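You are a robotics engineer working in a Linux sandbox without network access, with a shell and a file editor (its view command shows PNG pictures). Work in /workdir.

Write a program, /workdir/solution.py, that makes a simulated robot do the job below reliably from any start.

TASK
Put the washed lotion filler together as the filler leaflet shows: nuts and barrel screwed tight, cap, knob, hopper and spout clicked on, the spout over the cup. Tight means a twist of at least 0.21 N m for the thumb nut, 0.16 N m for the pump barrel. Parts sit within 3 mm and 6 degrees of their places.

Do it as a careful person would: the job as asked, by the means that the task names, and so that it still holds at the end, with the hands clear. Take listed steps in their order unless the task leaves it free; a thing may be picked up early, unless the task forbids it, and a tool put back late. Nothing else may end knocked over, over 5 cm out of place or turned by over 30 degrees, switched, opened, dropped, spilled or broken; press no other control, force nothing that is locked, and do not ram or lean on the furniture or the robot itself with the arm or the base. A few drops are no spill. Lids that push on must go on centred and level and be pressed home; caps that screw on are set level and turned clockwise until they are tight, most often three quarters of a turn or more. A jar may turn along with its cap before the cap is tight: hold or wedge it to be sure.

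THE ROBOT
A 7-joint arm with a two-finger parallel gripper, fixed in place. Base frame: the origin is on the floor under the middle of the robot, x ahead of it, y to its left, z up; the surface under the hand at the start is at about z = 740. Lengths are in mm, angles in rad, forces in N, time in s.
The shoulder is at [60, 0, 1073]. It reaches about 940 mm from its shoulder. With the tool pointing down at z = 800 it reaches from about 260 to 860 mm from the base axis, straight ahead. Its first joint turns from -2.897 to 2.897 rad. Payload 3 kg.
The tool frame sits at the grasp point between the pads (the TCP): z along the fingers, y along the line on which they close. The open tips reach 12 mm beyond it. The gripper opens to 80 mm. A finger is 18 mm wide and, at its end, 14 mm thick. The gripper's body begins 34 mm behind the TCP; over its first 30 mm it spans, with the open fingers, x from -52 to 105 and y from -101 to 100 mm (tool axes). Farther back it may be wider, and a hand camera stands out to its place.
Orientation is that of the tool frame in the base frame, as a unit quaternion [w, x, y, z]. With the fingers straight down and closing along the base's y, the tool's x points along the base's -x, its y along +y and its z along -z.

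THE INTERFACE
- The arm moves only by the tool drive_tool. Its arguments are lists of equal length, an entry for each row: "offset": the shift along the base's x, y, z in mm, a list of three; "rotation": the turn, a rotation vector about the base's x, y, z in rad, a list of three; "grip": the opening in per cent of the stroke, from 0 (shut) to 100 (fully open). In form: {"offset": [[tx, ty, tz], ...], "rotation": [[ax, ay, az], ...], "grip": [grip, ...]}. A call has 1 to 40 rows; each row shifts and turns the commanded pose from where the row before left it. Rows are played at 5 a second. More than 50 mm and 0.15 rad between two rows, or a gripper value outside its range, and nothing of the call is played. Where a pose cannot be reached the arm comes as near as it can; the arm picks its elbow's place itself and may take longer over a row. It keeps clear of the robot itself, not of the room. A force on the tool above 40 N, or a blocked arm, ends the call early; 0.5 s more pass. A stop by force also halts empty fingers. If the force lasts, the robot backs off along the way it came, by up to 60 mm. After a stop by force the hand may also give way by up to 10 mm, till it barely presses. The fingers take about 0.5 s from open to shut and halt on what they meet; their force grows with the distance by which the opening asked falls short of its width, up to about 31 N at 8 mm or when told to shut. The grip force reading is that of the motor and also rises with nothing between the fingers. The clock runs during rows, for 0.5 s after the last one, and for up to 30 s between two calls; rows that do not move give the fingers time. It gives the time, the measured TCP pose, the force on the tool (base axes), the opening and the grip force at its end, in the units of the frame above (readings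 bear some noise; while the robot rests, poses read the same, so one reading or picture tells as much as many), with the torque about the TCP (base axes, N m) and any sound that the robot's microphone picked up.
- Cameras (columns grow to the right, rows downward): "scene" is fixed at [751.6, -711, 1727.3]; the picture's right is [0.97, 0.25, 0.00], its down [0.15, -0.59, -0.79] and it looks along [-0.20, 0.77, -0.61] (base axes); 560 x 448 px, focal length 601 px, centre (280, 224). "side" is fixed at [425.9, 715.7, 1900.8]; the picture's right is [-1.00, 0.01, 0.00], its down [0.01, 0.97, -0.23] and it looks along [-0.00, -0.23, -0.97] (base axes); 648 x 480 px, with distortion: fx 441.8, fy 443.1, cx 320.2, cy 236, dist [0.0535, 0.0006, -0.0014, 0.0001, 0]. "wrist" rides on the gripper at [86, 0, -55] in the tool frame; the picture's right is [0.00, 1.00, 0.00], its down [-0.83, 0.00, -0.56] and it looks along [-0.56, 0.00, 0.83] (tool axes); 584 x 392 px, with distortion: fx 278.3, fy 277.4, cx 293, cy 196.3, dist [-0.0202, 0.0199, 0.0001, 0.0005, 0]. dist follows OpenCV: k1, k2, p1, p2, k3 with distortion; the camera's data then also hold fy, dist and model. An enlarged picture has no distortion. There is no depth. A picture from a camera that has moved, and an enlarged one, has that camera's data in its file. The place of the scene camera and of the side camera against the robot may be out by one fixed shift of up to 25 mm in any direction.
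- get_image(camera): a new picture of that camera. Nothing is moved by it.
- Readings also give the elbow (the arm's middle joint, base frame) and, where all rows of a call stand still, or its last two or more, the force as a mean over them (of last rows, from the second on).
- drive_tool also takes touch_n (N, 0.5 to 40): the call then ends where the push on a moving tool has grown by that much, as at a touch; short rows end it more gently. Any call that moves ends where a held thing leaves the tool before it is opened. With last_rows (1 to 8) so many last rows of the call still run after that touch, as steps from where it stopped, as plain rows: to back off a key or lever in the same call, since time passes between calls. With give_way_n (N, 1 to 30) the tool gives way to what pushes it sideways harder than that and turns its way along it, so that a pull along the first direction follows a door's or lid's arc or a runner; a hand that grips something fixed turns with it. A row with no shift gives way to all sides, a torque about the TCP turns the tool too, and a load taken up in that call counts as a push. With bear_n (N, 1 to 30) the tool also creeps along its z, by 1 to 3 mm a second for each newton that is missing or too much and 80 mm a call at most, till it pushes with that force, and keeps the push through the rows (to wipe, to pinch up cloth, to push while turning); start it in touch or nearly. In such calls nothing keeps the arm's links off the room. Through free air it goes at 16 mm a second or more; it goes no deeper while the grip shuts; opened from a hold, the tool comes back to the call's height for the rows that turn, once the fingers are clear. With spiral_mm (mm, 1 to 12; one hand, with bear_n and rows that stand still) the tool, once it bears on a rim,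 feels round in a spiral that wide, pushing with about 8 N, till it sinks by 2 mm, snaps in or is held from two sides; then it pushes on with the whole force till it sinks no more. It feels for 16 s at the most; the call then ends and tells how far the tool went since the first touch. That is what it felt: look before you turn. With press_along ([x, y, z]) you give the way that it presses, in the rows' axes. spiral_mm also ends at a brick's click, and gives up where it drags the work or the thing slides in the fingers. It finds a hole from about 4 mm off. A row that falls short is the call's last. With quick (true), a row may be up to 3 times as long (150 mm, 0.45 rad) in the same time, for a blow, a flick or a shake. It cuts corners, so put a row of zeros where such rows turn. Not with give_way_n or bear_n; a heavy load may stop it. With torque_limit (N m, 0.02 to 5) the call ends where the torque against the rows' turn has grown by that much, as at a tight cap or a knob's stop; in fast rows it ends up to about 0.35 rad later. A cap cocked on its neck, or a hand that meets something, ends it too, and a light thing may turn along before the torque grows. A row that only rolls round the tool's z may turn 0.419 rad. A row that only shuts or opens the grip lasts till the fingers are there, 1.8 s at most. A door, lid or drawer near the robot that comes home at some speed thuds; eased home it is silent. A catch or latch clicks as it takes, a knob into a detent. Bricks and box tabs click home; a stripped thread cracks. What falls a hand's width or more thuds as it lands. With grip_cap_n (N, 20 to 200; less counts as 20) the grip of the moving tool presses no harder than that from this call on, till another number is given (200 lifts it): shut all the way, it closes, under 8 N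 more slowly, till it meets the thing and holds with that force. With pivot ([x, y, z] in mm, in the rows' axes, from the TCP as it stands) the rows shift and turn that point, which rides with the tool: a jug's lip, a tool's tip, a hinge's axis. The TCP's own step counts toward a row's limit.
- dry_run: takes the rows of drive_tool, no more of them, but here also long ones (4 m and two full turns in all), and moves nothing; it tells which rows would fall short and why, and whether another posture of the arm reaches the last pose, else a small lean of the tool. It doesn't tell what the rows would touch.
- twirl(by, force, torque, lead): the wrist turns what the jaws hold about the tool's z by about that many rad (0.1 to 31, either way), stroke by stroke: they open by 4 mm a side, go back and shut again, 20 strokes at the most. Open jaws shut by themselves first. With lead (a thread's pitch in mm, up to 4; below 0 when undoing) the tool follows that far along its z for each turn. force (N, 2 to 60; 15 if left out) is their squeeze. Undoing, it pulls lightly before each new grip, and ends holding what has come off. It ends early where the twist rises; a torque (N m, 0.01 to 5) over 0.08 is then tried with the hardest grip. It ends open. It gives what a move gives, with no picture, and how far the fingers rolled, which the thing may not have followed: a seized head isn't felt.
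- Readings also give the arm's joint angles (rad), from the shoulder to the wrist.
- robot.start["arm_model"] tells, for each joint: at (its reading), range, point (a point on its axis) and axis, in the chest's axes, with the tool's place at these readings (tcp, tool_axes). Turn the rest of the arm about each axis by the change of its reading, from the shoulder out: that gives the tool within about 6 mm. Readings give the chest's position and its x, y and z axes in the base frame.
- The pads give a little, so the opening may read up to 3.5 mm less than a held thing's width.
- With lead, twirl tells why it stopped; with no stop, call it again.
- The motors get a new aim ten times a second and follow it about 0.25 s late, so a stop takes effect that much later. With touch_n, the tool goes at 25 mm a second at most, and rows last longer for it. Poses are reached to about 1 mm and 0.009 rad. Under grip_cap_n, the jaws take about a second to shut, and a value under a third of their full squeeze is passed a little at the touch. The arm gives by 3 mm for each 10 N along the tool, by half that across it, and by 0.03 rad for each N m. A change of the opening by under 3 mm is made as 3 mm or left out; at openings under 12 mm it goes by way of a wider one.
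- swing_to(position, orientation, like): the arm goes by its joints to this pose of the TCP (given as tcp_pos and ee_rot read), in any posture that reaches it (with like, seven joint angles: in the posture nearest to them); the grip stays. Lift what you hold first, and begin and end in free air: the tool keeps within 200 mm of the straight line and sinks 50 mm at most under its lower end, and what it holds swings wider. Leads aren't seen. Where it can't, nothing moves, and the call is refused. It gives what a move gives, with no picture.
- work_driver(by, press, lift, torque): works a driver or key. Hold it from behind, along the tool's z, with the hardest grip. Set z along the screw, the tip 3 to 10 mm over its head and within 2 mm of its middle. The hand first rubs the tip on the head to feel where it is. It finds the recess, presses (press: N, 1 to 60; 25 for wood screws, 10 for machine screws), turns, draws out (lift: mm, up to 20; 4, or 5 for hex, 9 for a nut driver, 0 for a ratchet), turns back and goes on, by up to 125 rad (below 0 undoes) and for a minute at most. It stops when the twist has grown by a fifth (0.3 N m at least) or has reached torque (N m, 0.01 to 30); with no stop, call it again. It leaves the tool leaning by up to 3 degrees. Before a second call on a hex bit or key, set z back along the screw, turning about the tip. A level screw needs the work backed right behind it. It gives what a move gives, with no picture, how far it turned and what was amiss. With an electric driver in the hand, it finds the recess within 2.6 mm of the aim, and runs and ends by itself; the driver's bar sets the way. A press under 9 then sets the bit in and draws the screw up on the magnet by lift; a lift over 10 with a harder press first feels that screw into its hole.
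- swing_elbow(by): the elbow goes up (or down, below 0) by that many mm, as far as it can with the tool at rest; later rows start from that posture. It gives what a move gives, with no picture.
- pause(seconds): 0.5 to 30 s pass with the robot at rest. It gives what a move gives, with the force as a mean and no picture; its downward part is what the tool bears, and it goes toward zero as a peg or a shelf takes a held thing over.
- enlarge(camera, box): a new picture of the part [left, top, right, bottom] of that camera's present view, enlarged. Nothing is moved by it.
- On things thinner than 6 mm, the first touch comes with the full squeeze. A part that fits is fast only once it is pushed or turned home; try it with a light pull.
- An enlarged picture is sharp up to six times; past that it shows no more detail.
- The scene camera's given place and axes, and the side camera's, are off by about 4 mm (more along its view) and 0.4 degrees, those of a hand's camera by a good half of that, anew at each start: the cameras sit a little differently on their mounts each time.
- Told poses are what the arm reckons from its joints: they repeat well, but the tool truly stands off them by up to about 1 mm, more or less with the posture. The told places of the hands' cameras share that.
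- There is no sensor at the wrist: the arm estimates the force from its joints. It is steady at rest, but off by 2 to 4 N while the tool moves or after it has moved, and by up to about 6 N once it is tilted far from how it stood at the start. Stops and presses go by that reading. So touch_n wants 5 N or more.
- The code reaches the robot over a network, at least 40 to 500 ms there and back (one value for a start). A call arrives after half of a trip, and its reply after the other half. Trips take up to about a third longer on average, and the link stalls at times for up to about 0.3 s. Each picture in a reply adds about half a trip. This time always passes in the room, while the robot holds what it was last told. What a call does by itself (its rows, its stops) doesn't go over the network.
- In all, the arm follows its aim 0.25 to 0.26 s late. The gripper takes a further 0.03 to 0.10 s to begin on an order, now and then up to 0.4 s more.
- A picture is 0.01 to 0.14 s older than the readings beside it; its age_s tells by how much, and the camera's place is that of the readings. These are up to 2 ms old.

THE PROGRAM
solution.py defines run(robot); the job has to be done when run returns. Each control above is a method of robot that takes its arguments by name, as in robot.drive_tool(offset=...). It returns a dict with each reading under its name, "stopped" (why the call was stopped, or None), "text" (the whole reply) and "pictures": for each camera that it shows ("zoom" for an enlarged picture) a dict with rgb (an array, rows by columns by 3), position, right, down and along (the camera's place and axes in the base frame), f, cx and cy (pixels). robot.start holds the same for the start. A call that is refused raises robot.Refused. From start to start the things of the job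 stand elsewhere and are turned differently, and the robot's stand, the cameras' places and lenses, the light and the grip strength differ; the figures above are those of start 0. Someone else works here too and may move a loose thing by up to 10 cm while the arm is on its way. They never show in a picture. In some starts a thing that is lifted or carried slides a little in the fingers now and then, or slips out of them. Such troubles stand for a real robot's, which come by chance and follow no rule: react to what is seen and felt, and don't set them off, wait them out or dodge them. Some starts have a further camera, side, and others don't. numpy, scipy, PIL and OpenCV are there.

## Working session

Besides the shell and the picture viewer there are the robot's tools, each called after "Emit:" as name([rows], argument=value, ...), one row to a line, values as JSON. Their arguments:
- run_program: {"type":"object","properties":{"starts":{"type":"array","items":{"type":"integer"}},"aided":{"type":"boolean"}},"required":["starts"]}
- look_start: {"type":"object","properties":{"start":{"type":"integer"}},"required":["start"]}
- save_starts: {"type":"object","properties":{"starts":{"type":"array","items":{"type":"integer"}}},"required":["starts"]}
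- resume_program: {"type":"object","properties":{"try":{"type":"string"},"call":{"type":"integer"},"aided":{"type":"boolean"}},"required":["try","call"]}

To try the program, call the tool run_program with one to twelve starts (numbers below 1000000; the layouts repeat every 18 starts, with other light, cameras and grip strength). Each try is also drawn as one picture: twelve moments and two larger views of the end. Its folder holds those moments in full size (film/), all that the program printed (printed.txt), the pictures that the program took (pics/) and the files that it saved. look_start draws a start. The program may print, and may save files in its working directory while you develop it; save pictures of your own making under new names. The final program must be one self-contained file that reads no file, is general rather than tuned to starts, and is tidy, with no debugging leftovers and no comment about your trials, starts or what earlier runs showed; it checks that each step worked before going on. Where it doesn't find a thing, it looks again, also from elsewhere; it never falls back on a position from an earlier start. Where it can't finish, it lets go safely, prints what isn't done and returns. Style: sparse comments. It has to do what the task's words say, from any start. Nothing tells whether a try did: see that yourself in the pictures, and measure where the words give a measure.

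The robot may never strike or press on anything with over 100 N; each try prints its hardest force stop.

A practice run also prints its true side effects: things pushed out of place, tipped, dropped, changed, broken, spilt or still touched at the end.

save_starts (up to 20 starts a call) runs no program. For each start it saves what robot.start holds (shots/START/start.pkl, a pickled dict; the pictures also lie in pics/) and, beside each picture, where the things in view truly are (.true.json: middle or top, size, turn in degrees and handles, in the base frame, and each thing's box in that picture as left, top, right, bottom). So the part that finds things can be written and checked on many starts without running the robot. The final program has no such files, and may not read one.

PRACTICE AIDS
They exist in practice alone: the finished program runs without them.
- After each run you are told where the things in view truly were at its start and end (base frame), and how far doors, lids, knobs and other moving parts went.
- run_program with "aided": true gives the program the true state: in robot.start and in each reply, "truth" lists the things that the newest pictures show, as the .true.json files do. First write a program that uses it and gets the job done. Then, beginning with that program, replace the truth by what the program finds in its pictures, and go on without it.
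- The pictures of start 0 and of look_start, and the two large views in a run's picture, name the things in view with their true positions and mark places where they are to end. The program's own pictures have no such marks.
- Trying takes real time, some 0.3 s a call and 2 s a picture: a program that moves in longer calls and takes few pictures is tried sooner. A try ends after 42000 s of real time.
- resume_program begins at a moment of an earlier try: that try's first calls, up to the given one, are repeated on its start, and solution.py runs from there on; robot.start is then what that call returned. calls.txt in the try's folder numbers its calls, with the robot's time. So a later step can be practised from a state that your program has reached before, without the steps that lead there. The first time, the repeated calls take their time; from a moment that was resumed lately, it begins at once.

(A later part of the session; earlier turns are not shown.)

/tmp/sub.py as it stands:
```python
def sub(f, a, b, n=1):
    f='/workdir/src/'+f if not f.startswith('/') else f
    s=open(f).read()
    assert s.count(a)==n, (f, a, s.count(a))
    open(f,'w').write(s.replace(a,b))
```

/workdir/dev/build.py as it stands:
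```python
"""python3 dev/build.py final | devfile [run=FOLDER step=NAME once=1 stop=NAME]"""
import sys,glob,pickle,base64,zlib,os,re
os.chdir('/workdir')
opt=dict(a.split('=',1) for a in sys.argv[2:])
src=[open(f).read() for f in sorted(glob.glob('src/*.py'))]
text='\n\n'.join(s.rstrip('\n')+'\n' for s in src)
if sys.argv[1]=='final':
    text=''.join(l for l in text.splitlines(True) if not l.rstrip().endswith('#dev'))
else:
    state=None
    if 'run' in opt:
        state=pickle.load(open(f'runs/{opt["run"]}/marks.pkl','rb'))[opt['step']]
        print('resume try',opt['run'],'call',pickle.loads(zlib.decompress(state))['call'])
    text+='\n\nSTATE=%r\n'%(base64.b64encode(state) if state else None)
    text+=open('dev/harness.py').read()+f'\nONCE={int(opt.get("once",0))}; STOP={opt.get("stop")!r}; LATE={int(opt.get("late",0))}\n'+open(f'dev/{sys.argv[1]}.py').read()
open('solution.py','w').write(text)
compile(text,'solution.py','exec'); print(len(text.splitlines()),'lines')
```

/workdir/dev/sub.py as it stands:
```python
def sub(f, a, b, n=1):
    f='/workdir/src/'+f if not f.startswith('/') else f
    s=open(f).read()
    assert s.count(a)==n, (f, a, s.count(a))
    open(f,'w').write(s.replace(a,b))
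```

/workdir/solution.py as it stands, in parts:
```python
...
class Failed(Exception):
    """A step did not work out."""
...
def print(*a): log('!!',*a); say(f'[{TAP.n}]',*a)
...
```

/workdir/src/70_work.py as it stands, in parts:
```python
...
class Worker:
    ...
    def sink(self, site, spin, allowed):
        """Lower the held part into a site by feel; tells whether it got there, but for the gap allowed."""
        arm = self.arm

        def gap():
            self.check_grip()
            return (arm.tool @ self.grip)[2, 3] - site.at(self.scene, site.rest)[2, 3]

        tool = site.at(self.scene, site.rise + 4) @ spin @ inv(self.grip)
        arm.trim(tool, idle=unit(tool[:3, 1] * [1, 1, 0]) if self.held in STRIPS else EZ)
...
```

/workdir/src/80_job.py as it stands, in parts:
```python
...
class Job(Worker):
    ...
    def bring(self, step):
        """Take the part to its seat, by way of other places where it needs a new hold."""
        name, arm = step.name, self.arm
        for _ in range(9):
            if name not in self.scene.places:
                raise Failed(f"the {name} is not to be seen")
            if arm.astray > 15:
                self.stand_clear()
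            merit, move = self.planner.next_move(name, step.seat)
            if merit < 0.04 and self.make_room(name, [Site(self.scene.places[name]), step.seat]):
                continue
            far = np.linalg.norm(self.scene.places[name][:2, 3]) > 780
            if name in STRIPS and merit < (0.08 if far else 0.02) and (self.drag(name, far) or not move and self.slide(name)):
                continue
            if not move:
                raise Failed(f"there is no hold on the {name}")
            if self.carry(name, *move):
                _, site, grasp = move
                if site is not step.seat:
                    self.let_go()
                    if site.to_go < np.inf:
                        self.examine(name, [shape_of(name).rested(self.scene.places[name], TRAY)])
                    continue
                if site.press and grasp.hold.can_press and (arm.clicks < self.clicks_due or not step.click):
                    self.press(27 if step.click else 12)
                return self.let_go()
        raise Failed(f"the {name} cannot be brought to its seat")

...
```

View /tmp/f.png

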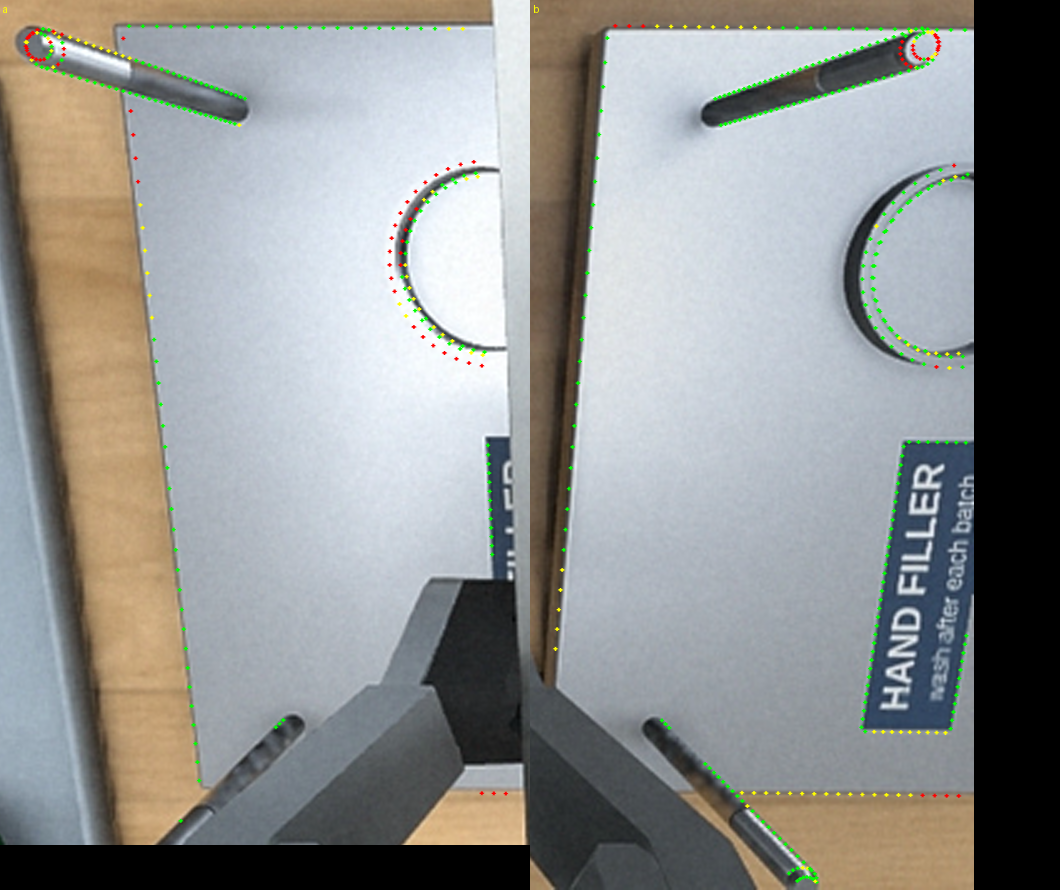

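```bash
cd /workdir && export OMP_NUM_THREADS=1; python3 - <<'EOF'
exec(open('/workdir/dev/sub.py').read())
sub('80_job.py', '''            if name not in self.scene.places:
                raise Failed(f"the {name} is not to be seen")
''', '''            for needed in (name, "base"):
                if needed not in self.scene.places:
                    raise Failed(f"the {needed} is not to be seen")
''')
sub('70_work.py', '''        """Lower the held part into a site by feel; tells whether it got there, but for the gap allowed."""''',
 '''        """Lower the held part into a site by feel, but for the gap allowed; tells whether it can be let go there."""''')
EOF
python3 dev/build.py final && python3 dev/lint.py | grep -v "unused local"; cp solution.py old/final_086.py; cp -r src old/src_086; diff old/final_081.py solution.py
```

```text
2303 lines
unused []
attrs never read set()
longest 136 comments 31
1895c1895
<         """Lower the held part into a site by feel; tells whether it got there, but for the gap allowed."""
---
>         """Lower the held part into a site by feel, but for the gap allowed; tells whether it can be let go there."""
1913a1914,1918
>             # A block that has wedged on both studs would lift the base, so it stays on them.
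>             if attempt and self.held == "block" and site.target and gap() < site.rise - 17:
>                 with contextlib.suppress(Failed):
>                     self.weigh_up()
>                 return True
2017,2020c2022,2025
<     def press_flat(self, name, height):
<         """Work a strip down its studs with the shut fingertips on its middle, which is that high."""
<         arm, place = self.arm, self.scene.places[name]
<         tools = [pose(apply(place, EZ * (height + 16)), fingers_down(bearing(place[:3, 0]) + k * np.pi / 4)) for k in range(8)]
---
>     def press_flat(self, name, seat, spot):
>         """Work a strip down its studs with the shut fingertips on a spot of it; tells whether that spot came to its seat."""
>         arm, place = self.arm, seat.at(self.scene)
>         tools = [pose(apply(place, spot) + 16 * EZ, fingers_down(bearing(place[:3, 0]) + k * np.pi / 4)) for k in range(8)]
2025c2030
<         self.travel(backed(tool, 45), 0)
---
>         self.travel(backed(tool, seat.rise + 12), 0)
2033,2035c2038,2039
<         self.move([backed(tool, 60)], 60.0)
<         if not flat:
<             raise Failed(f"the {name} does not lie flat")
---
>         self.move([backed(tool, seat.rise + 27)], 60.0)
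>         return flat
2157,2158c2161,2163
<             if name not in self.scene.places:
<                 raise Failed(f"the {name} is not to be seen")
---
>             for needed in (name, "base"):
>                 if needed not in self.scene.places:
>                     raise Failed(f"the {needed} is not to be seen")
2211,2212c2216,2225
<         if not self.confirm(step, 0.0, self.look_round("cover")):
<             self.press_flat("cover", 22.5)
---
>         if not self.confirm(step, 0.0, self.look_round("cover")) and not self.press_flat("cover", step.seat, (0, 0, 22.5)):
>             raise Failed("the cover does not lie flat")
> 
>     def level_block(self, seat):
>         """Press down the ends of a block that was left wedged on its studs, the higher one first."""
>         off = inv(seat.at(self.scene)) @ self.scene.places["block"]
>         high = np.copysign(78, -off[0, 2])
>         for _ in range(3):
>             if off[2, 3] < 2 or all([self.press_flat("block", seat, (x, 0, 28)) for x in (high, -high)]):
>                 return
2219a2233,2234
>             if name == "block":
>                 self.level_block(step.seat)
```

Emit:
run_program(starts=[282,283,284,286,287,288,289,290,291,292,297,321])

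```text
start 282: the program ran to its end; ended at 1763 s after 732 calls; force stops 0; side effects: none; picture: runs/086_start282/film.png
truly, at the start (base frame, mm): filler base middle [297.0, 454.0, 777.0], turned -44.0 degrees; valve block middle [210.0, 777.0, 759.0], turned -48.0 degrees; check valve middle [-28.0, 699.0, 759.0], turned -48.0 degrees; check valve middle [-3.0, 646.0, 759.0], turned 122.0 degrees; gasket middle [93.0, 673.0, 755.0], turned -48.0 degrees; port cover middle [152.0, 725.0, 766.0], turned -48.0 degrees; piston middle [556.0, 251.0, 812.0], turned -45.0 degrees; dose collar middle [628.0, 161.0, 753.0], turned 176.0 degrees; drip cup middle [425.0, 208.0, 756.0], turned 46.0 degrees; hopper lid middle [486.0, 275.0, 760.0], turned 50.0 degrees; thumb nut middle [31.0, 596.0, 753.0], turned 112.0 degrees; thumb nut middle [86.0, 522.0, 754.0], turned -152.0 degrees; pump barrel middle [592.0, 301.0, 764.0], turned -173.0 degrees; barrel cap middle [479.0, 173.0, 754.0], turned -45.0 degrees; plunger knob middle [559.0, 168.0, 758.0], turned 172.0 degrees; spout middle [671.0, 234.0, 778.0], turned -45.0 degrees
truly, at the end (base frame, mm): filler base middle [297.0, 453.0, 777.0], turned -44.0 degrees; valve block middle [325.0, 482.0, 765.0], turned -45.0 degrees; check valve middle [286.0, 521.0, 777.0], turned -66.0 degrees; check valve middle [364.0, 443.0, 777.0], turned 98.0 degrees; gasket middle [326.0, 482.0, 781.0], turned -45.0 degrees; port cover middle [326.0, 482.0, 796.0], turned -44.0 degrees; piston middle [326.0, 482.0, 872.0], turned -11.0 degrees; dose collar middle [327.0, 482.0, 902.0], turned -40.0 degrees; drip cup middle [312.0, 389.0, 762.0], turned 69.0 degrees; hopper lid middle [286.0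, 521.0, 911.0], turned 0.0 degrees; thumb nut middle [396.0, 412.0, 801.0], turned 104.0 degrees; thumb nut middle [253.0, 552.0, 801.0], turned 125.0 degrees; pump barrel middle [326.0, 482.0, 841.0], turned 11.0 degrees; barrel cap middle [326.0, 482.0, 885.0], turned 3.0 degrees; plunger knob middle [326.0, 482.0, 939.0], turned -144.0 degrees; spout middle [341.0, 419.0, 827.0], turned -44.0 degrees

start 283: the program ran to its end; ended at 1853 s after 834 calls; force stops 0; side effects: none; picture: runs/086_start283/film.png
truly, at the start (base frame, mm): filler base middle [402.0, 551.0, 777.0], turned 133.0 degrees; valve block middle [207.0, 776.0, 759.0], turned -44.0 degrees; check valve middle [-12.0, 680.0, 759.0], turned -124.0 degrees; check valve middle [22.0, 635.0, 759.0], turned -44.0 degrees; gasket middle [98.0, 664.0, 755.0], turned -44.0 degrees; port cover middle [107.0, 767.0, 765.0], turned -46.0 degrees; piston middle [573.0, 293.0, 812.0], turned -45.0 degrees; dose collar middle [548.0, 144.0, 753.0], turned 28.0 degrees; drip cup middle [431.0, 281.0, 756.0], turned -45.0 degrees; hopper lid middle [505.0, 355.0, 760.0], turned -45.0 degrees; thumb nut middle [71.0, 587.0, 753.0], turned -44.0 degrees; thumb nut middle [208.0, 553.0, 751.0], turned -102.0 degrees; pump barrel middle [593.0, 345.0, 764.0], turned 40.0 degrees; barrel cap middle [496.0, 216.0, 754.0], turned -45.0 degrees; plunger knob middle [696.0, 260.0, 758.0], turned 91.0 degrees; spout middle [659.0, 308.0, 754.0], turned -134.0 degrees
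truly, at the end (base frame, mm): filler base middle [402.0, 550.0, 777.0], turned 134.0 degrees; valve block middle [373.0, 523.0, 765.0], turned -47.0 degrees; check valve middle [336.0, 564.0, 777.0], turned -147.0 degrees; check valve middle [411.0, 483.0, 777.0], turned -99.0 degrees; gasket middle [373.0, 522.0, 781.0], turned -47.0 degrees; port cover middle [374.0, 522.0, 796.0], turned 134.0 degrees; piston middle [374.0, 522.0, 872.0], turned -10.0 degrees; dose collar middle [374.0, 522.0, 902.0], turned 134.0 degrees; drip cup middle [390.0, 614.0, 762.0], turned -39.0 degrees; hopper lid middle [411.0, 482.0, 911.0], turned -3.0 degrees; thumb nut middle [442.0, 450.0, 801.0], turned -164.0 degrees; thumb nut middle [304.0, 595.0, 801.0], turned 174.0 degrees; pump barrel middle [374.0, 522.0, 841.0], turned -159.0 degrees; barrel cap middle [374.0, 522.0, 885.0], turned 21.0 degrees; plunger knob middle [374.0, 522.0, 939.0], turned 129.0 degrees; spout middle [361.0, 586.0, 827.0], turned 134.0 degrees

start 284: the program ran to its end; ended at 1935 s after 748 calls; force stops 1, the hardest at 40 N; side effects: none; picture: runs/086_start284/film.png
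truly, at the start (base frame, mm): filler base middle [337.0, 481.0, 777.0], turned -46.0 degrees; valve block middle [171.0, 774.0, 759.0], turned -43.0 degrees; check valve middle [-59.0, 675.0, 759.0], turned -43.0 degrees; check valve middle [-1.0, 609.0, 759.0], turned -152.0 degrees; gasket middle [65.0, 660.0, 755.0], turned -43.0 degrees; port cover middle [118.0, 717.0, 766.0], turned -43.0 degrees; piston middle [548.0, 253.0, 812.0], turned -43.0 degrees; dose collar middle [568.0, 196.0, 753.0], turned 145.0 degrees; drip cup middle [401.0, 219.0, 756.0], turned -85.0 degrees; hopper lid middle [497.0, 336.0, 760.0], turned 140.0 degrees; thumb nut middle [32.0, 546.0, 754.0], turned -133.0 degrees; thumb nut middle [153.0, 444.0, 748.0], turned -137.0 degrees; pump barrel middle [639.0, 304.0, 764.0], turned -165.0 degrees; barrel cap middle [473.0, 173.0, 754.0], turned -43.0 degrees; plunger knob middle [540.0, 156.0, 758.0], turned 108.0 degrees; spout middle [663.0, 240.0, 778.0], turned -43.0 degrees
truly, at the end (base frame, mm): filler base middle [338.0, 480.0, 777.0], turned -46.0 degrees; valve block middle [367.0, 508.0, 765.0], turned -46.0 degrees; check valve middle [329.0, 548.0, 777.0], turned -70.0 degrees; check valve middle [405.0, 468.0, 777.0], turned -158.0 degrees; gasket middle [366.0, 508.0, 781.0], turned -46.0 degrees; port cover middle [366.0, 508.0, 796.0], turned -46.0 degrees; piston middle [366.0, 508.0, 872.0], turned -6.0 degrees; dose collar middle [366.0, 508.0, 902.0], turned 97.0 degrees; drip cup middle [350.0, 416.0, 762.0], turned -65.0 degrees; hopper lid middle [328.0, 547.0, 911.0], turned 50.0 degrees; thumb nut middle [297.0, 580.0, 801.0], turned -148.0 degrees; thumb nut middle [436.0, 436.0, 801.0], turned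 132.0 degrees; pump barrel middle [366.0, 508.0, 841.0], turned -1.0 degrees; barrel cap middle [366.0, 508.0, 885.0], turned 17.0 degrees; plunger knob middle [366.0, 508.0, 939.0], turned 156.0 degrees; spout middle [380.0, 444.0, 827.0], turned -46.0 degrees

start 286: the program ran to its end; ended at 2038 s after 840 calls; force stops 0; side effects: none; picture: runs/086_start286/film.png
truly, at the start (base frame, mm): filler base middle [345.0, 492.0, 777.0], turned -55.0 degrees; valve block middle [156.0, 772.0, 759.0], turned -40.0 degrees; check valve middle [-68.0, 658.0, 759.0], turned -40.0 degrees; check valve middle [-2.0, 628.0, 759.0], turned -44.0 degrees; gasket middle [57.0, 652.0, 755.0], turned -40.0 degrees; port cover middle [106.0, 712.0, 766.0], turned -40.0 degrees; piston middle [538.0, 258.0, 812.0], turned -45.0 degrees; dose collar middle [514.0, 158.0, 753.0], turned 24.0 degrees; drip cup middle [395.0, 245.0, 756.0], turned -45.0 degrees; hopper lid middle [494.0, 333.0, 760.0], turned -144.0 degrees; thumb nut middle [36.0, 573.0, 753.0], turned -40.0 degrees; thumb nut middle [187.0, 439.0, 748.0], turned -176.0 degrees; pump barrel middle [595.0, 310.0, 764.0], turned -100.0 degrees; barrel cap middle [460.0, 180.0, 754.0], turned -45.0 degrees; plunger knob middle [536.0, 88.0, 758.0], turned 141.0 degrees; spout middle [641.0, 176.0, 752.0], turned -163.0 degrees
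truly, at the end (base frame, mm): filler base middle [344.0, 496.0, 777.0], turned -56.0 degrees; valve block middle [377.0, 519.0, 765.0], turned -56.0 degrees; check valve middle [347.0, 564.0, 777.0], turned -74.0 degrees; check valve middle [408.0, 473.0, 777.0], turned -67.0 degrees; gasket middle [378.0, 519.0, 781.0], turned -56.0 degrees; port cover middle [377.0, 519.0, 796.0], turned -56.0 degrees; piston middle [377.0, 519.0, 872.0], turned -4.0 degrees; dose collar middle [377.0, 519.0, 902.0], turned 73.0 degrees; drip cup middle [346.0, 432.0, 762.0], turned -39.0 degrees; hopper lid middle [346.0, 565.0, 911.0], turned -103.0 degrees; thumb nut middle [433.0, 435.0, 801.0], turned -158.0 degrees; thumb nut middle [322.0, 602.0, 801.0], turned 157.0 degrees; pump barrel middle [377.0, 519.0, 841.0], turned 139.0 degrees; barrel cap middle [377.0, 519.0, 885.0], turned -4.0 degrees; plunger knob middle [377.0, 519.0, 939.0], turned -168.0 degrees; spout middle [379.0, 453.0, 827.0], turned -55.0 degrees
gasket: the gasket does not sit in its place

start 287: the program ran to its end; ended at 2198 s after 888 calls; force stops 0; side effects: none; picture: runs/086_start287/film.png
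truly, at the start (base frame, mm): filler base middle [306.0, 524.0, 777.0], turned -132.0 degrees; valve block middle [240.0, 812.0, 759.0], turned -57.0 degrees; check valve middle [-28.0, 768.0, 759.0], turned -23.0 degrees; check valve middle [28.0, 716.0, 759.0], turned -57.0 degrees; gasket middle [109.0, 728.0, 755.0], turned -57.0 degrees; port cover middle [174.0, 770.0, 766.0], turned -57.0 degrees; piston middle [538.0, 329.0, 812.0], turned -45.0 degrees; dose collar middle [564.0, 223.0, 753.0], turned -33.0 degrees; drip cup middle [395.0, 316.0, 756.0], turned -45.0 degrees; hopper lid middle [457.0, 371.0, 760.0], turned 127.0 degrees; thumb nut middle [65.0, 659.0, 753.0], turned -57.0 degrees; thumb nut middle [67.0, 606.0, 753.0], turned 31.0 degrees; pump barrel middle [615.0, 372.0, 764.0], turned -143.0 degrees; barrel cap middle [473.0, 238.0, 754.0], turned 24.0 degrees; plunger knob middle [525.0, 186.0, 758.0], turned -45.0 degrees; spout middle [687.0, 283.0, 752.0], turned -144.0 degrees
truly, at the end (base frame, mm): filler base middle [306.0, 524.0, 777.0], turned -132.0 degrees; valve block middle [335.0, 497.0, 765.0], turned -133.0 degrees; check valve middle [373.0, 538.0, 777.0], turned -61.0 degrees; check valve middle [298.0, 457.0, 777.0], turned -94.0 degrees; gasket middle [336.0, 497.0, 781.0], turned -132.0 degrees; port cover middle [336.0, 497.0, 796.0], turned -133.0 degrees; piston middle [335.0, 497.0, 872.0], turned -13.0 degrees; dose collar middle [335.0, 497.0, 902.0], turned 5.0 degrees; drip cup middle [243.0, 507.0, 762.0], turned -108.0 degrees; hopper lid middle [373.0, 537.0, 911.0], turned 161.0 degrees; thumb nut middle [403.0, 571.0, 801.0], turned -153.0 degrees; thumb nut middle [268.0, 423.0, 801.0],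 turned 28.0 degrees; pump barrel middle [336.0, 497.0, 841.0], turned -65.0 degrees; barrel cap middle [336.0, 497.0, 885.0], turned 73.0 degrees; plunger knob middle [335.0, 497.0, 939.0], turned 3.0 degrees; spout middle [273.0, 480.0, 827.0], turned -134.0 degrees
cover: the cover slipped out of the fingers
nut 1: the nut 1 is not where it was

start 288: the program ran to its end; ended at 1873 s after 794 calls; force stops 0; side effects: none; picture: runs/086_start288/film.png
truly, at the start (base frame, mm): filler base middle [361.0, 452.0, 777.0], turned -46.0 degrees; valve block middle [213.0, 739.0, 759.0], turned -45.0 degrees; check valve middle [-35.0, 633.0, 759.0], turned 179.0 degrees; check valve middle [46.0, 601.0, 759.0], turned 134.0 degrees; gasket middle [103.0, 629.0, 755.0], turned -45.0 degrees; port cover middle [158.0, 684.0, 766.0], turned -45.0 degrees; piston middle [576.0, 221.0, 812.0], turned -45.0 degrees; dose collar middle [602.0, 112.0, 753.0], turned -135.0 degrees; drip cup middle [415.0, 220.0, 756.0], turned -117.0 degrees; hopper lid middle [501.0, 309.0, 760.0], turned -5.0 degrees; thumb nut middle [74.0, 553.0, 753.0], turned -45.0 degrees; thumb nut middle [213.0, 385.0, 748.0], turned -146.0 degrees; pump barrel middle [647.0, 292.0, 792.0], turned -45.0 degrees; barrel cap middle [498.0, 143.0, 754.0], turned -45.0 degrees; plunger knob middle [534.0, 97.0, 758.0], turned 118.0 degrees; spout middle [657.0, 210.0, 754.0], turned 82.0 degrees
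truly, at the end (base frame, mm): filler base middle [361.0, 451.0, 777.0], turned -46.0 degrees; valve block middle [390.0, 480.0, 765.0], turned -46.0 degrees; check valve middle [428.0, 440.0, 777.0], turned 170.0 degrees; check valve middle [351.0, 519.0, 777.0], turned 115.0 degrees; gasket middle [390.0, 480.0, 781.0], turned -46.0 degrees; port cover middle [389.0, 478.0, 796.0], turned -46.0 degrees; piston middle [390.0, 478.0, 872.0], turned -2.0 degrees; dose collar middle [390.0, 478.0, 902.0], turned -82.0 degrees; drip cup middle [374.0, 387.0, 762.0], turned -94.0 degrees; hopper lid middle [351.0, 517.0, 911.0], turned -100.0 degrees; thumb nut middle [459.0, 408.0, 801.0], turned -146.0 degrees; thumb nut middle [320.0, 551.0, 801.0], turned -149.0 degrees; pump barrel middle [389.0, 478.0, 841.0], turned 18.0 degrees; barrel cap middle [389.0, 478.0, 885.0], turned 40.0 degrees; plunger knob middle [390.0, 478.0, 939.0], turned 163.0 degrees; spout middle [403.0, 415.0, 827.0], turned -46.0 degrees

start 289: the program ran to its end; ended at 2237 s after 852 calls; force stops 0; side effects: none; picture: runs/086_start289/film.png
truly, at the start (base frame, mm): filler base middle [340.0, 535.0, 777.0], turned -162.0 degrees; valve block middle [198.0, 810.0, 759.0], turned -54.0 degrees; check valve middle [-16.0, 746.0, 759.0], turned -96.0 degrees; check valve middle [-8.0, 701.0, 759.0], turned -54.0 degrees; gasket middle [72.0, 718.0, 755.0], turned -54.0 degrees; port cover middle [111.0, 787.0, 766.0], turned 117.0 degrees; piston middle [538.0, 329.0, 812.0], turned -45.0 degrees; dose collar middle [537.0, 243.0, 753.0], turned -168.0 degrees; drip cup middle [401.0, 303.0, 756.0], turned 138.0 degrees; hopper lid middle [448.0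, 375.0, 760.0], turned 155.0 degrees; thumb nut middle [32.0, 646.0, 753.0], turned -54.0 degrees; thumb nut middle [87.0, 573.0, 753.0], turned -107.0 degrees; pump barrel middle [571.0, 379.0, 764.0], turned 53.0 degrees; barrel cap middle [460.0, 251.0, 754.0], turned -45.0 degrees; plunger knob middle [603.0, 325.0, 758.0], turned 132.0 degrees; spout middle [643.0, 288.0, 754.0], turned -145.0 degrees
truly, at the end (base frame, mm): filler base middle [341.0, 534.0, 777.0], turned -163.0 degrees; valve block middle [352.0, 496.0, 765.0], turned -163.0 degrees; check valve middle [404.0, 511.0, 777.0], turned -143.0 degrees; check valve middle [298.0, 479.0, 777.0], turned -84.0 degrees; gasket middle [352.0, 496.0, 781.0], turned -163.0 degrees; port cover middle [352.0, 495.0, 796.0], turned -163.0 degrees; piston middle [352.0, 496.0, 872.0], turned -11.0 degrees; dose collar middle [351.0, 496.0, 902.0], turned -71.0 degrees; drip cup middle [277.0, 552.0, 762.0], turned -164.0 degrees; hopper lid middle [404.0, 511.0, 911.0], turned -78.0 degrees; thumb nut middle [448.0, 526.0, 801.0], turned -166.0 degrees; thumb nut middle [257.0, 466.0, 801.0], turned 157.0 degrees; pump barrel middle [352.0, 495.0, 841.0], turned -75.0 degrees; barrel cap middle [352.0, 495.0, 885.0], turned -9.0 degrees; plunger knob middle [352.0, 496.0, 939.0], turned -126.0 degrees; spout middle [289.0, 512.0, 827.0], turned -162.0 degrees

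start 290: the program ran to its end; ended at 2364 s after 896 calls; force stops 0; side effects: none; picture: runs/086_start290/film.png
truly, at the start (base frame, mm): filler base middle [336.0, 392.0, 777.0], turned -47.0 degrees; valve block middle [257.0, 763.0, 759.0], turned -45.0 degrees; check valve middle [-6.0, 670.0, 759.0], turned -50.0 degrees; check valve middle [90.0, 626.0, 759.0], turned 47.0 degrees; gasket middle [146.0, 653.0, 755.0], turned -45.0 degrees; port cover middle [202.0, 708.0, 766.0], turned -45.0 degrees; piston middle [609.0, 258.0, 812.0], turned -45.0 degrees; dose collar middle [631.0, 185.0, 753.0], turned 137.0 degrees; drip cup middle [452.0, 252.0, 756.0], turned -71.0 degrees; hopper lid middle [540.0, 320.0, 760.0], turned -45.0 degrees; thumb nut middle [129.0, 554.0, 753.0], turned -164.0 degrees; thumb nut middle [207.0, 492.0, 751.0], turned 56.0 degrees; pump barrel middle [672.0, 334.0, 764.0], turned 67.0 degrees; barrel cap middle [543.0, 148.0, 754.0], turned 76.0 degrees; plunger knob middle [620.0, 127.0, 758.0], turned -168.0 degrees; spout middle [708.0, 283.0, 754.0], turned -179.0 degrees
truly, at the end (base frame, mm): filler base middle [336.0, 392.0, 777.0], turned -47.0 degrees; valve block middle [364.0, 419.0, 765.0], turned -47.0 degrees; check valve middle [402.0, 379.0, 777.0], turned -62.0 degrees; check valve middle [326.0, 460.0, 777.0], turned 35.0 degrees; gasket middle [365.0, 419.0, 781.0], turned -47.0 degrees; port cover middle [364.0, 419.0, 796.0], turned -47.0 degrees; piston middle [363.0, 419.0, 872.0], turned -8.0 degrees; dose collar middle [363.0, 419.0, 902.0], turned -164.0 degrees; drip cup middle [348.0, 327.0, 762.0], turned 23.0 degrees; hopper lid middle [326.0, 459.0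, 911.0], turned 26.0 degrees; thumb nut middle [296.0, 492.0, 801.0], turned 179.0 degrees; thumb nut middle [433.0, 346.0, 801.0], turned -39.0 degrees; pump barrel middle [364.0, 419.0, 841.0], turned -11.0 degrees; barrel cap middle [364.0, 419.0, 885.0], turned 93.0 degrees; plunger knob middle [363.0, 419.0, 939.0], turned -114.0 degrees; spout middle [376.0, 356.0, 827.0], turned -47.0 degrees
barrel: the piston slipped out of the fingers
hopper: the hopper slipped out of the fingers

start 291: the program ran to its end; ended at 2174 s after 947 calls; force stops 0; side effects: none; picture: runs/086_start291/film.png
truly, at the start (base frame, mm): filler base middle [405.0, 477.0, 777.0], turned -43.0 degrees; valve block middle [232.0, 771.0, 759.0], turned -45.0 degrees; check valve middle [9.0, 682.0, 759.0], turned 59.0 degrees; check valve middle [45.0, 633.0, 759.0], turned -45.0 degrees; gasket middle [122.0, 661.0, 755.0], turned -45.0 degrees; port cover middle [174.0, 732.0, 766.0], turned 137.0 degrees; piston middle [609.0, 258.0, 812.0], turned -45.0 degrees; dose collar middle [666.0, 165.0, 753.0], turned 88.0 degrees; drip cup middle [455.0, 251.0, 756.0], turned 57.0 degrees; hopper lid middle [540.0, 344.0, 760.0], turned 137.0 degrees; thumb nut middle [91.0, 611.0, 753.0], turned 120.0 degrees; thumb nut middle [250.0, 426.0, 748.0], turned -25.0 degrees; pump barrel middle [696.0, 281.0, 764.0], turned 47.0 degrees; barrel cap middle [531.0, 180.0, 754.0], turned -45.0 degrees; plunger knob middle [623.0, 135.0, 758.0], turned 25.0 degrees; spout middle [750.0, 225.0, 752.0], turned -151.0 degrees
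truly, at the end (base frame, mm): filler base middle [405.0, 476.0, 777.0], turned -43.0 degrees; valve block middle [432.0, 505.0, 765.0], turned -42.0 degrees; check valve middle [474.0, 469.0, 777.0], turned 45.0 degrees; check valve middle [392.0, 542.0, 777.0], turned -89.0 degrees; gasket middle [432.0, 505.0, 781.0], turned -43.0 degrees; port cover middle [433.0, 506.0, 796.0], turned -43.0 degrees; piston middle [433.0, 505.0, 872.0], turned -19.0 degrees; dose collar middle [433.0, 505.0, 902.0], turned 49.0 degrees; drip cup middle [423.0, 413.0, 762.0], turned 80.0 degrees; hopper lid middle [393.0, 543.0, 911.0], turned 46.0 degrees; thumb nut middle [506.0, 437.0, 801.0], turned 15.0 degrees; thumb nut middle [359.0, 573.0, 801.0], turned -34.0 degrees; pump barrel middle [433.0, 506.0, 841.0], turned -126.0 degrees; barrel cap middle [433.0, 506.0, 885.0], turned 14.0 degrees; plunger knob middle [433.0, 505.0, 939.0], turned 76.0 degrees; spout middle [450.0, 443.0, 827.0], turned -42.0 degrees
barrel: the barrel is not where it was
spout: the fingers met something beside the spout
spout: the fingers met something beside the spout

start 292: the program ran to its end; ended at 2264 s after 913 calls; force stops 0; side effects: none; picture: runs/086_start292/film.png
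truly, at the start (base frame, mm): filler base middle [381.0, 467.0, 777.0], turned -53.0 degrees; valve block middle [221.0, 728.0, 759.0], turned -45.0 degrees; check valve middle [-31.0, 645.0, 759.0], turned 93.0 degrees; check valve middle [41.0, 604.0, 759.0], turned 143.0 degrees; gasket middle [111.0, 617.0, 755.0], turned -45.0 degrees; port cover middle [166.0, 672.0, 766.0], turned -45.0 degrees; piston middle [578.0, 225.0, 812.0], turned -46.0 degrees; dose collar middle [587.0, 128.0, 753.0], turned 145.0 degrees; drip cup middle [435.0, 214.0, 756.0], turned -46.0 degrees; hopper lid middle [510.0, 288.0, 760.0], turned -46.0 degrees; thumb nut middle [54.0, 536.0, 753.0], turned 14.0 degrees; thumb nut middle [220.0, 382.0, 748.0], turned 69.0 degrees; pump barrel middle [630.0, 256.0, 764.0], turned 104.0 degrees; barrel cap middle [500.0, 121.0, 754.0], turned 65.0 degrees; plunger knob middle [580.0, 65.0, 758.0], turned -46.0 degrees; spout middle [686.0, 158.0, 752.0], turned -95.0 degrees
truly, at the end (base frame, mm): filler base middle [381.0, 466.0, 777.0], turned -53.0 degrees; valve block middle [413.0, 491.0, 765.0], turned -53.0 degrees; check valve middle [446.0, 446.0, 777.0], turned 58.0 degrees; check valve middle [380.0, 535.0, 777.0], turned 114.0 degrees; gasket middle [413.0, 490.0, 781.0], turned -53.0 degrees; port cover middle [413.0, 490.0, 796.0], turned -53.0 degrees; piston middle [413.0, 490.0, 872.0], turned -16.0 degrees; dose collar middle [413.0, 489.0, 902.0], turned 99.0 degrees; drip cup middle [385.0, 402.0, 762.0], turned -23.0 degrees; hopper lid middle [381.0, 533.0, 911.0], turned -109.0 degrees; thumb nut middle [472.0, 410.0, 801.0], turned -91.0 degrees; thumb nut middle [353.0, 571.0, 801.0], turned 50.0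 degrees; pump barrel middle [413.0, 490.0, 841.0], turned -32.0 degrees; barrel cap middle [413.0, 490.0, 885.0], turned 115.0 degrees; plunger knob middle [413.0, 490.0, 939.0], turned 52.0 degrees; spout middle [419.0, 425.0, 827.0], turned -53.0 degrees
nut 2: the nut 2 is not where it was

start 297: the program ran to its end; ended at 1894 s after 812 calls; force stops 0; side effects: none; picture: runs/086_start297/film.png
truly, at the start (base frame, mm): filler base middle [381.0, 485.0, 777.0], turned -135.0 degrees; valve block middle [243.0, 850.0, 759.0], turned -42.0 degrees; check valve middle [19.0, 752.0, 759.0], turned 72.0 degrees; check valve middle [65.0, 701.0, 759.0], turned -42.0 degrees; gasket middle [139.0, 734.0, 755.0], turned -42.0 degrees; port cover middle [191.0, 792.0, 766.0], turned -42.0 degrees; piston middle [604.0, 339.0, 812.0], turned -44.0 degrees; dose collar middle [631.0, 268.0, 753.0], turned 35.0 degrees; drip cup middle [461.0, 324.0, 756.0], turned -44.0 degrees; hopper lid middle [559.0, 390.0, 760.0], turned -11.0 degrees; thumb nut middle [116.0, 656.0, 753.0], turned -42.0 degrees; thumb nut middle [322.0, 648.0, 748.0], turned 22.0 degrees; pump barrel middle [692.0, 361.0, 764.0], turned 46.0 degrees; barrel cap middle [527.0, 260.0, 754.0], turned -44.0 degrees; plunger knob middle [607.0, 177.0, 758.0], turned -24.0 degrees; spout middle [676.0, 300.0, 754.0], turned 137.0 degrees
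truly, at the end (base frame, mm): filler base middle [379.0, 485.0, 777.0], turned -136.0 degrees; valve block middle [407.0, 457.0, 765.0], turned 44.0 degrees; check valve middle [368.0, 419.0, 777.0], turned 43.0 degrees; check valve middle [447.0, 496.0, 777.0], turned -94.0 degrees; gasket middle [407.0, 456.0, 781.0], turned -136.0 degrees; port cover middle [407.0, 457.0, 796.0], turned -136.0 degrees; piston middle [407.0, 457.0, 872.0], turned -19.0 degrees; dose collar middle [407.0, 457.0, 902.0], turned 137.0 degrees; drip cup middle [315.0, 473.0, 762.0], turned -157.0 degrees; hopper lid middle [447.0, 496.0, 911.0], turned 20.0 degrees; thumb nut middle [335.0, 387.0, 801.0], turned -104.0 degrees; thumb nut middle [479.0, 526.0, 801.0], turned -46.0 degrees; pump barrel middle [407.0, 457.0, 841.0], turned -55.0 degrees; barrel cap middle [407.0, 457.0, 885.0], turned 1.0 degrees; plunger knob middle [407.0, 457.0, 939.0], turned 19.0 degrees; spout middle [344.0, 444.0, 827.0], turned -137.0 degrees

start 321: the program ran to its end; ended at 1896 s after 817 calls; force stops 0; side effects: none; picture: runs/086_start321/film.png
truly, at the start (base frame, mm): filler base middle [472.0, 67.0, 777.0], turned -178.0 degrees; valve block middle [621.0, 378.0, 759.0], turned -87.0 degrees; check valve middle [382.0, 442.0, 759.0], turned 148.0 degrees; check valve middle [361.0, 394.0, 759.0], turned 54.0 degrees; gasket middle [466.0, 371.0, 755.0], turned -87.0 degrees; port cover middle [544.0, 375.0, 766.0], turned -87.0 degrees; piston middle [513.0, -248.0, 812.0], turned -90.0 degrees; dose collar middle [507.0, -304.0, 753.0], turned 15.0 degrees; drip cup middle [403.0, -156.0, 756.0], turned -90.0 degrees; hopper lid middle [508.0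, -156.0, 760.0], turned -90.0 degrees; thumb nut middle [384.0, 323.0, 753.0], turned -148.0 degrees; thumb nut middle [431.0, 193.0, 748.0], turned -106.0 degrees; pump barrel middle [618.0, -259.0, 764.0], turned 139.0 degrees; barrel cap middle [395.0, -235.0, 754.0], turned -50.0 degrees; plunger knob middle [385.0, -352.0, 758.0], turned 109.0 degrees; spout middle [573.0, -349.0, 754.0], turned 123.0 degrees
truly, at the end (base frame, mm): filler base middle [472.0, 68.0, 777.0], turned -178.0 degrees; valve block middle [473.0, 28.0, 765.0], turned -178.0 degrees; check valve middle [418.0, 26.0, 777.0], turned 88.0 degrees; check valve middle [529.0, 30.0, 777.0], turned 10.0 degrees; gasket middle [473.0, 27.0, 781.0], turned -178.0 degrees; port cover middle [473.0, 27.0, 796.0], turned -178.0 degrees; piston middle [472.0, 27.0, 872.0], turned -62.0 degrees; dose collar middle [473.0, 26.0, 902.0], turned 152.0 degrees; drip cup middle [416.0, 100.0, 762.0], turned 8.0 degrees; hopper lid middle [528.0, 29.0, 911.0], turned -74.0 degrees; thumb nut middle [573.0, 31.0, 801.0], turned 141.0 degrees; thumb nut middle [373.0, 24.0, 801.0], turned 173.0 degrees; pump barrel middle [473.0, 27.0, 841.0], turned -11.0 degrees; barrel cap middle [473.0, 27.0, 885.0], turned 12.0 degrees; plunger knob middle [472.0, 27.0, 939.0], turned 150.0 degrees; spout middle [417.0, 60.0, 827.0], turned -179.0 degrees
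```

```bash
cd /workdir && export OMP_NUM_THREADS=1; cmp solution.py runs/086_start321/solution.py && cmp solution.py old/final_086.py && echo same
grep -n "open(\|#dev\|log(\|truth\|pickle\|record(\|tell(" solution.py | head; grep -n "print(" solution.py; grep -n "^\s*#" solution.py | grep -v -- "-----" | cut -c1-170
python3 - <<'EOF'
import numpy as np
# start: base x y yaw | block, gasket, cover, piston, collar, barrel, cap, knob | valves | nuts | cup | lid | spout yaw
D={282:((297,453,-44),[(325,482),(326,482),(326,482),(326,482),(327,482),(326,482),(326,482),(326,482)],[(286,521),(364,443)],[(396,412),(253,552)],(312,389),(286,521),-44),
283:((402,550,134),[(373,523),(373,522),(374,522)],[(336,564),(411,483)],[(442,450),(304,595)],(390,614),(411,482),134),
284:((338,480,-46),[(367,508),(366,508)],[(329,548),(405,468)],[(297,580),(436,436)],(350,416),(328,547),-46),
286:((344,496,-56),[(377,519),(378,519)],[(347,564),(408,473)],[(433,435),(322,602)],(346,432),(346,565),-55),
287:((306,524,-132),[(335,497),(336,497)],[(373,538),(298,457)],[(403,571),(268,423)],(243,507),(373,537),-134),
288:((361,451,-46),[(390,480),(389,478),(390,478)],[(428,440),(351,519)],[(459,408),(320,551)],(374,387),(351,517),-46),
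289:((341,534,-163),[(352,496),(352,495),(351,496)],[(404,511),(298,479)],[(448,526),(257,466)],(277,552),(404,511),-162),
290:((336,392,-47),[(364,419),(365,419),(363,419)],[(402,379),(326,460)],[(296,492),(433,346)],(348,327),(326,459),-47),
291:((405,476,-43),[(432,505),(433,506),(433,505)],[(474,469),(392,542)],[(506,437),(359,573)],(423,413),(393,543),-42),
292:((381,466,-53),[(413,491),(413,490),(413,489)],[(446,446),(380,535)],[(472,410),(353,571)],(385,402),(381,533),-53),
297:((379,485,-136),[(407,457),(407,456)],[(368,419),(447,496)],[(335,387),(479,526)],(315,473),(447,496),-137),
321:((472,68,-178),[(473,28),(473,27),(472,27),(473,26)],[(418,26),(529,30)],[(573,31),(373,24)],(416,100),(528,29),-179)}
for s,((x,y,a),mid,val,nut,cup,lid,sp) in D.items():
    c,n=np.cos(np.radians(a)),np.sin(np.radians(a)); L=lambda p:(np.array(p,float)-[x,y])@[[c,-n],[n,c]]
    e=[np.linalg.norm(L(mid)-[0,40],axis=1).max(),np.linalg.norm(abs(L(val))-[55,40],axis=1).max(),np.linalg.norm(abs(L(nut))-[100,40],axis=1).max(),np.linalg.norm(L(cup)-[55,-35]),np.linalg.norm(L(lid)-[-55,40])]
    print(s,np.round(e,1),'spout',sp-a)
from PIL import Image, ImageDraw
M=Image.new('RGB',(4*450,3*360))
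for k,s in enumerate(D):
    i=Image.open(f'runs/086_start{s}/film/'+sorted(__import__('os').listdir(f'runs/086_start{s}/film'))[-1]).convert('RGB').resize((450,360)); ImageDraw.Draw(i).text((4,4),str(s),fill=(255,0,0)); M.paste(i,((k%4)*450,(k//4)*360))
M.save('/tmp/end086.png')
EOF
grep -h nipped runs/078_start25[7-9]/log.txt | cut -c1-100
```

```text
same
497:            light = np.log(sample(self.view.light, places[self.streak, 1:-1, 1:2] + beside).mean(axis=-1) + 0.02)
621:# Ranges of log(red / green), log(blue / green) and brightness.
635:        self.colour = np.dstack([np.log(shade[..., [0, 2]] / shade[..., 1:2]), shade.max(axis=2)])
636:        gx, gy = (cv2.Sobel(np.log(shade + 0.15), cv2.CV_32F, *order) / 8 for order in ((1, 0), (0, 1)))
2280:                print(f"{step.name}: {why}")
2302:        print(f"Stopped: {why}. Not done: {', '.join(dict.fromkeys(step.name for step in left))}.")
25:# Fits and plans that have nothing to go on end in one of the other errors.
371:# The parts that go over both studs, with the heights of their undersides and tops in the stack.
374:# How many turns about its axis leave a part looking the same; the round ones are tried in 24.
377:# The hand in tool axes: low corner, high corner, pitch about the box's middle.
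621:# Ranges of log(red / green), log(blue / green) and brightness.
756:# With the wrist nearer to the shoulder than this, the elbow may be at its stop.
1132:            # The sleeve alone fits either way up, with the tube pointing anywhere.
1288:# For holds from the top: the width between the pads, and the heights of the grasp point, the best first.
1292:# The same for holds from the side, and for those by a rim.
1298:# How much wider than a part the fingers may open beside it, and the merit of that.
1906:            # A spiral would drag the base along by a strip that has already come free.
1914:            # A block that has wedged on both studs would lift the base, so it stays on them.
2007:            # Fingers that stand askew to the tube swivel it.
2073:            # The twist is only roughly felt, so a last slow stroke goes well past it.
2107:    # Both nuts are on their threads before either is run down, as turning can shake a free cover up its studs.
2121:# Each new survey looks from places that are shifted by so many degrees.
282 [2.2 1.3 0.8 0.7 1.3] spout 0
283 [0.8 2.4 0.9 1.  0.8] spout 0
284 [0.8 0.8 0.4 1.  0.7] spout 0
286 [1.1 0.6 1.1 1.2 1.1] spout 1
287 [0.8 1.1 0.8 0.5 1.2] spout -2
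288 [1.2 0.9 1.2 0.1 1.5] spout 0
289 [1.7 2.2 1.1 1.3 1.5] spout 1
290 [2.3 1.8 1.1 0.9 1.8] spout 0
291 [1.  2.  0.6 1.6 1. ] spout 1
292 [1.1 1.  1.1 1.5 1.5] spout 0
297 [0.8 1.7 0.4 1.  1.7] spout -1
321 [2.1 0.6 0.7 1.1 1. ] spout -1
[331 836s]   nipped 0.61 [-0.06, 0.3, -0.16] 45.4
[368 1011s]   nipped 0.22 [0.58, -0.59, 0.07] 45.2
[446 1221s]   nipped 0.12 [0.31, -0.19, 0.03] 45.2
[302 870s]   nipped 0.89 [-0.03, 0.15, 0.52] 31.8
[338 1055s]   nipped 0.61 [0.3, 0.22, -0.23] 32.0
[558 1609s]   nipped 0.10 [0.1, -0.03, 0.11] 32.3
[482 1158s]   nipped 0.89 [0.04, -0.1, 0.21] 31.4
[518 1337s]   nipped 0.89 [-0.18, -0.08, 0.2] 30.6
[574 1502s]   nipped 0.07 [-0.16, -0.14, -0.11] 31.0
```

View /tmp/end086.png

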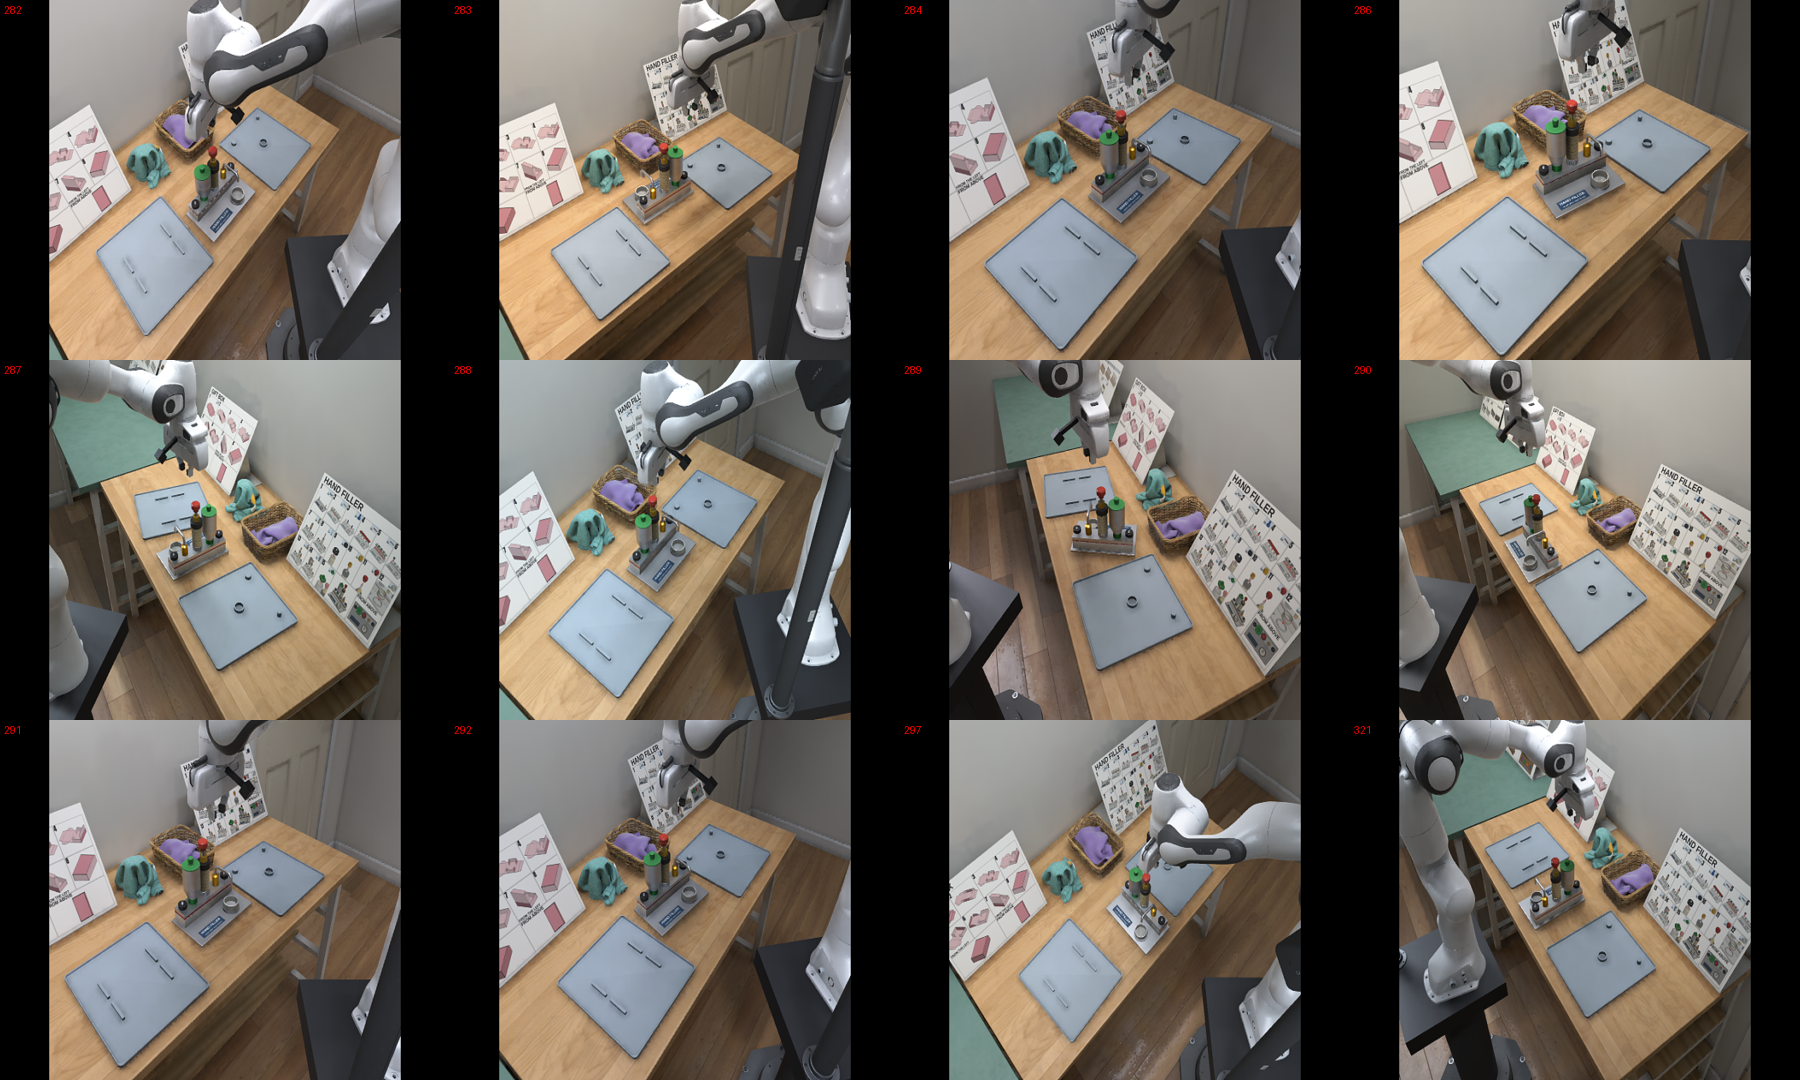

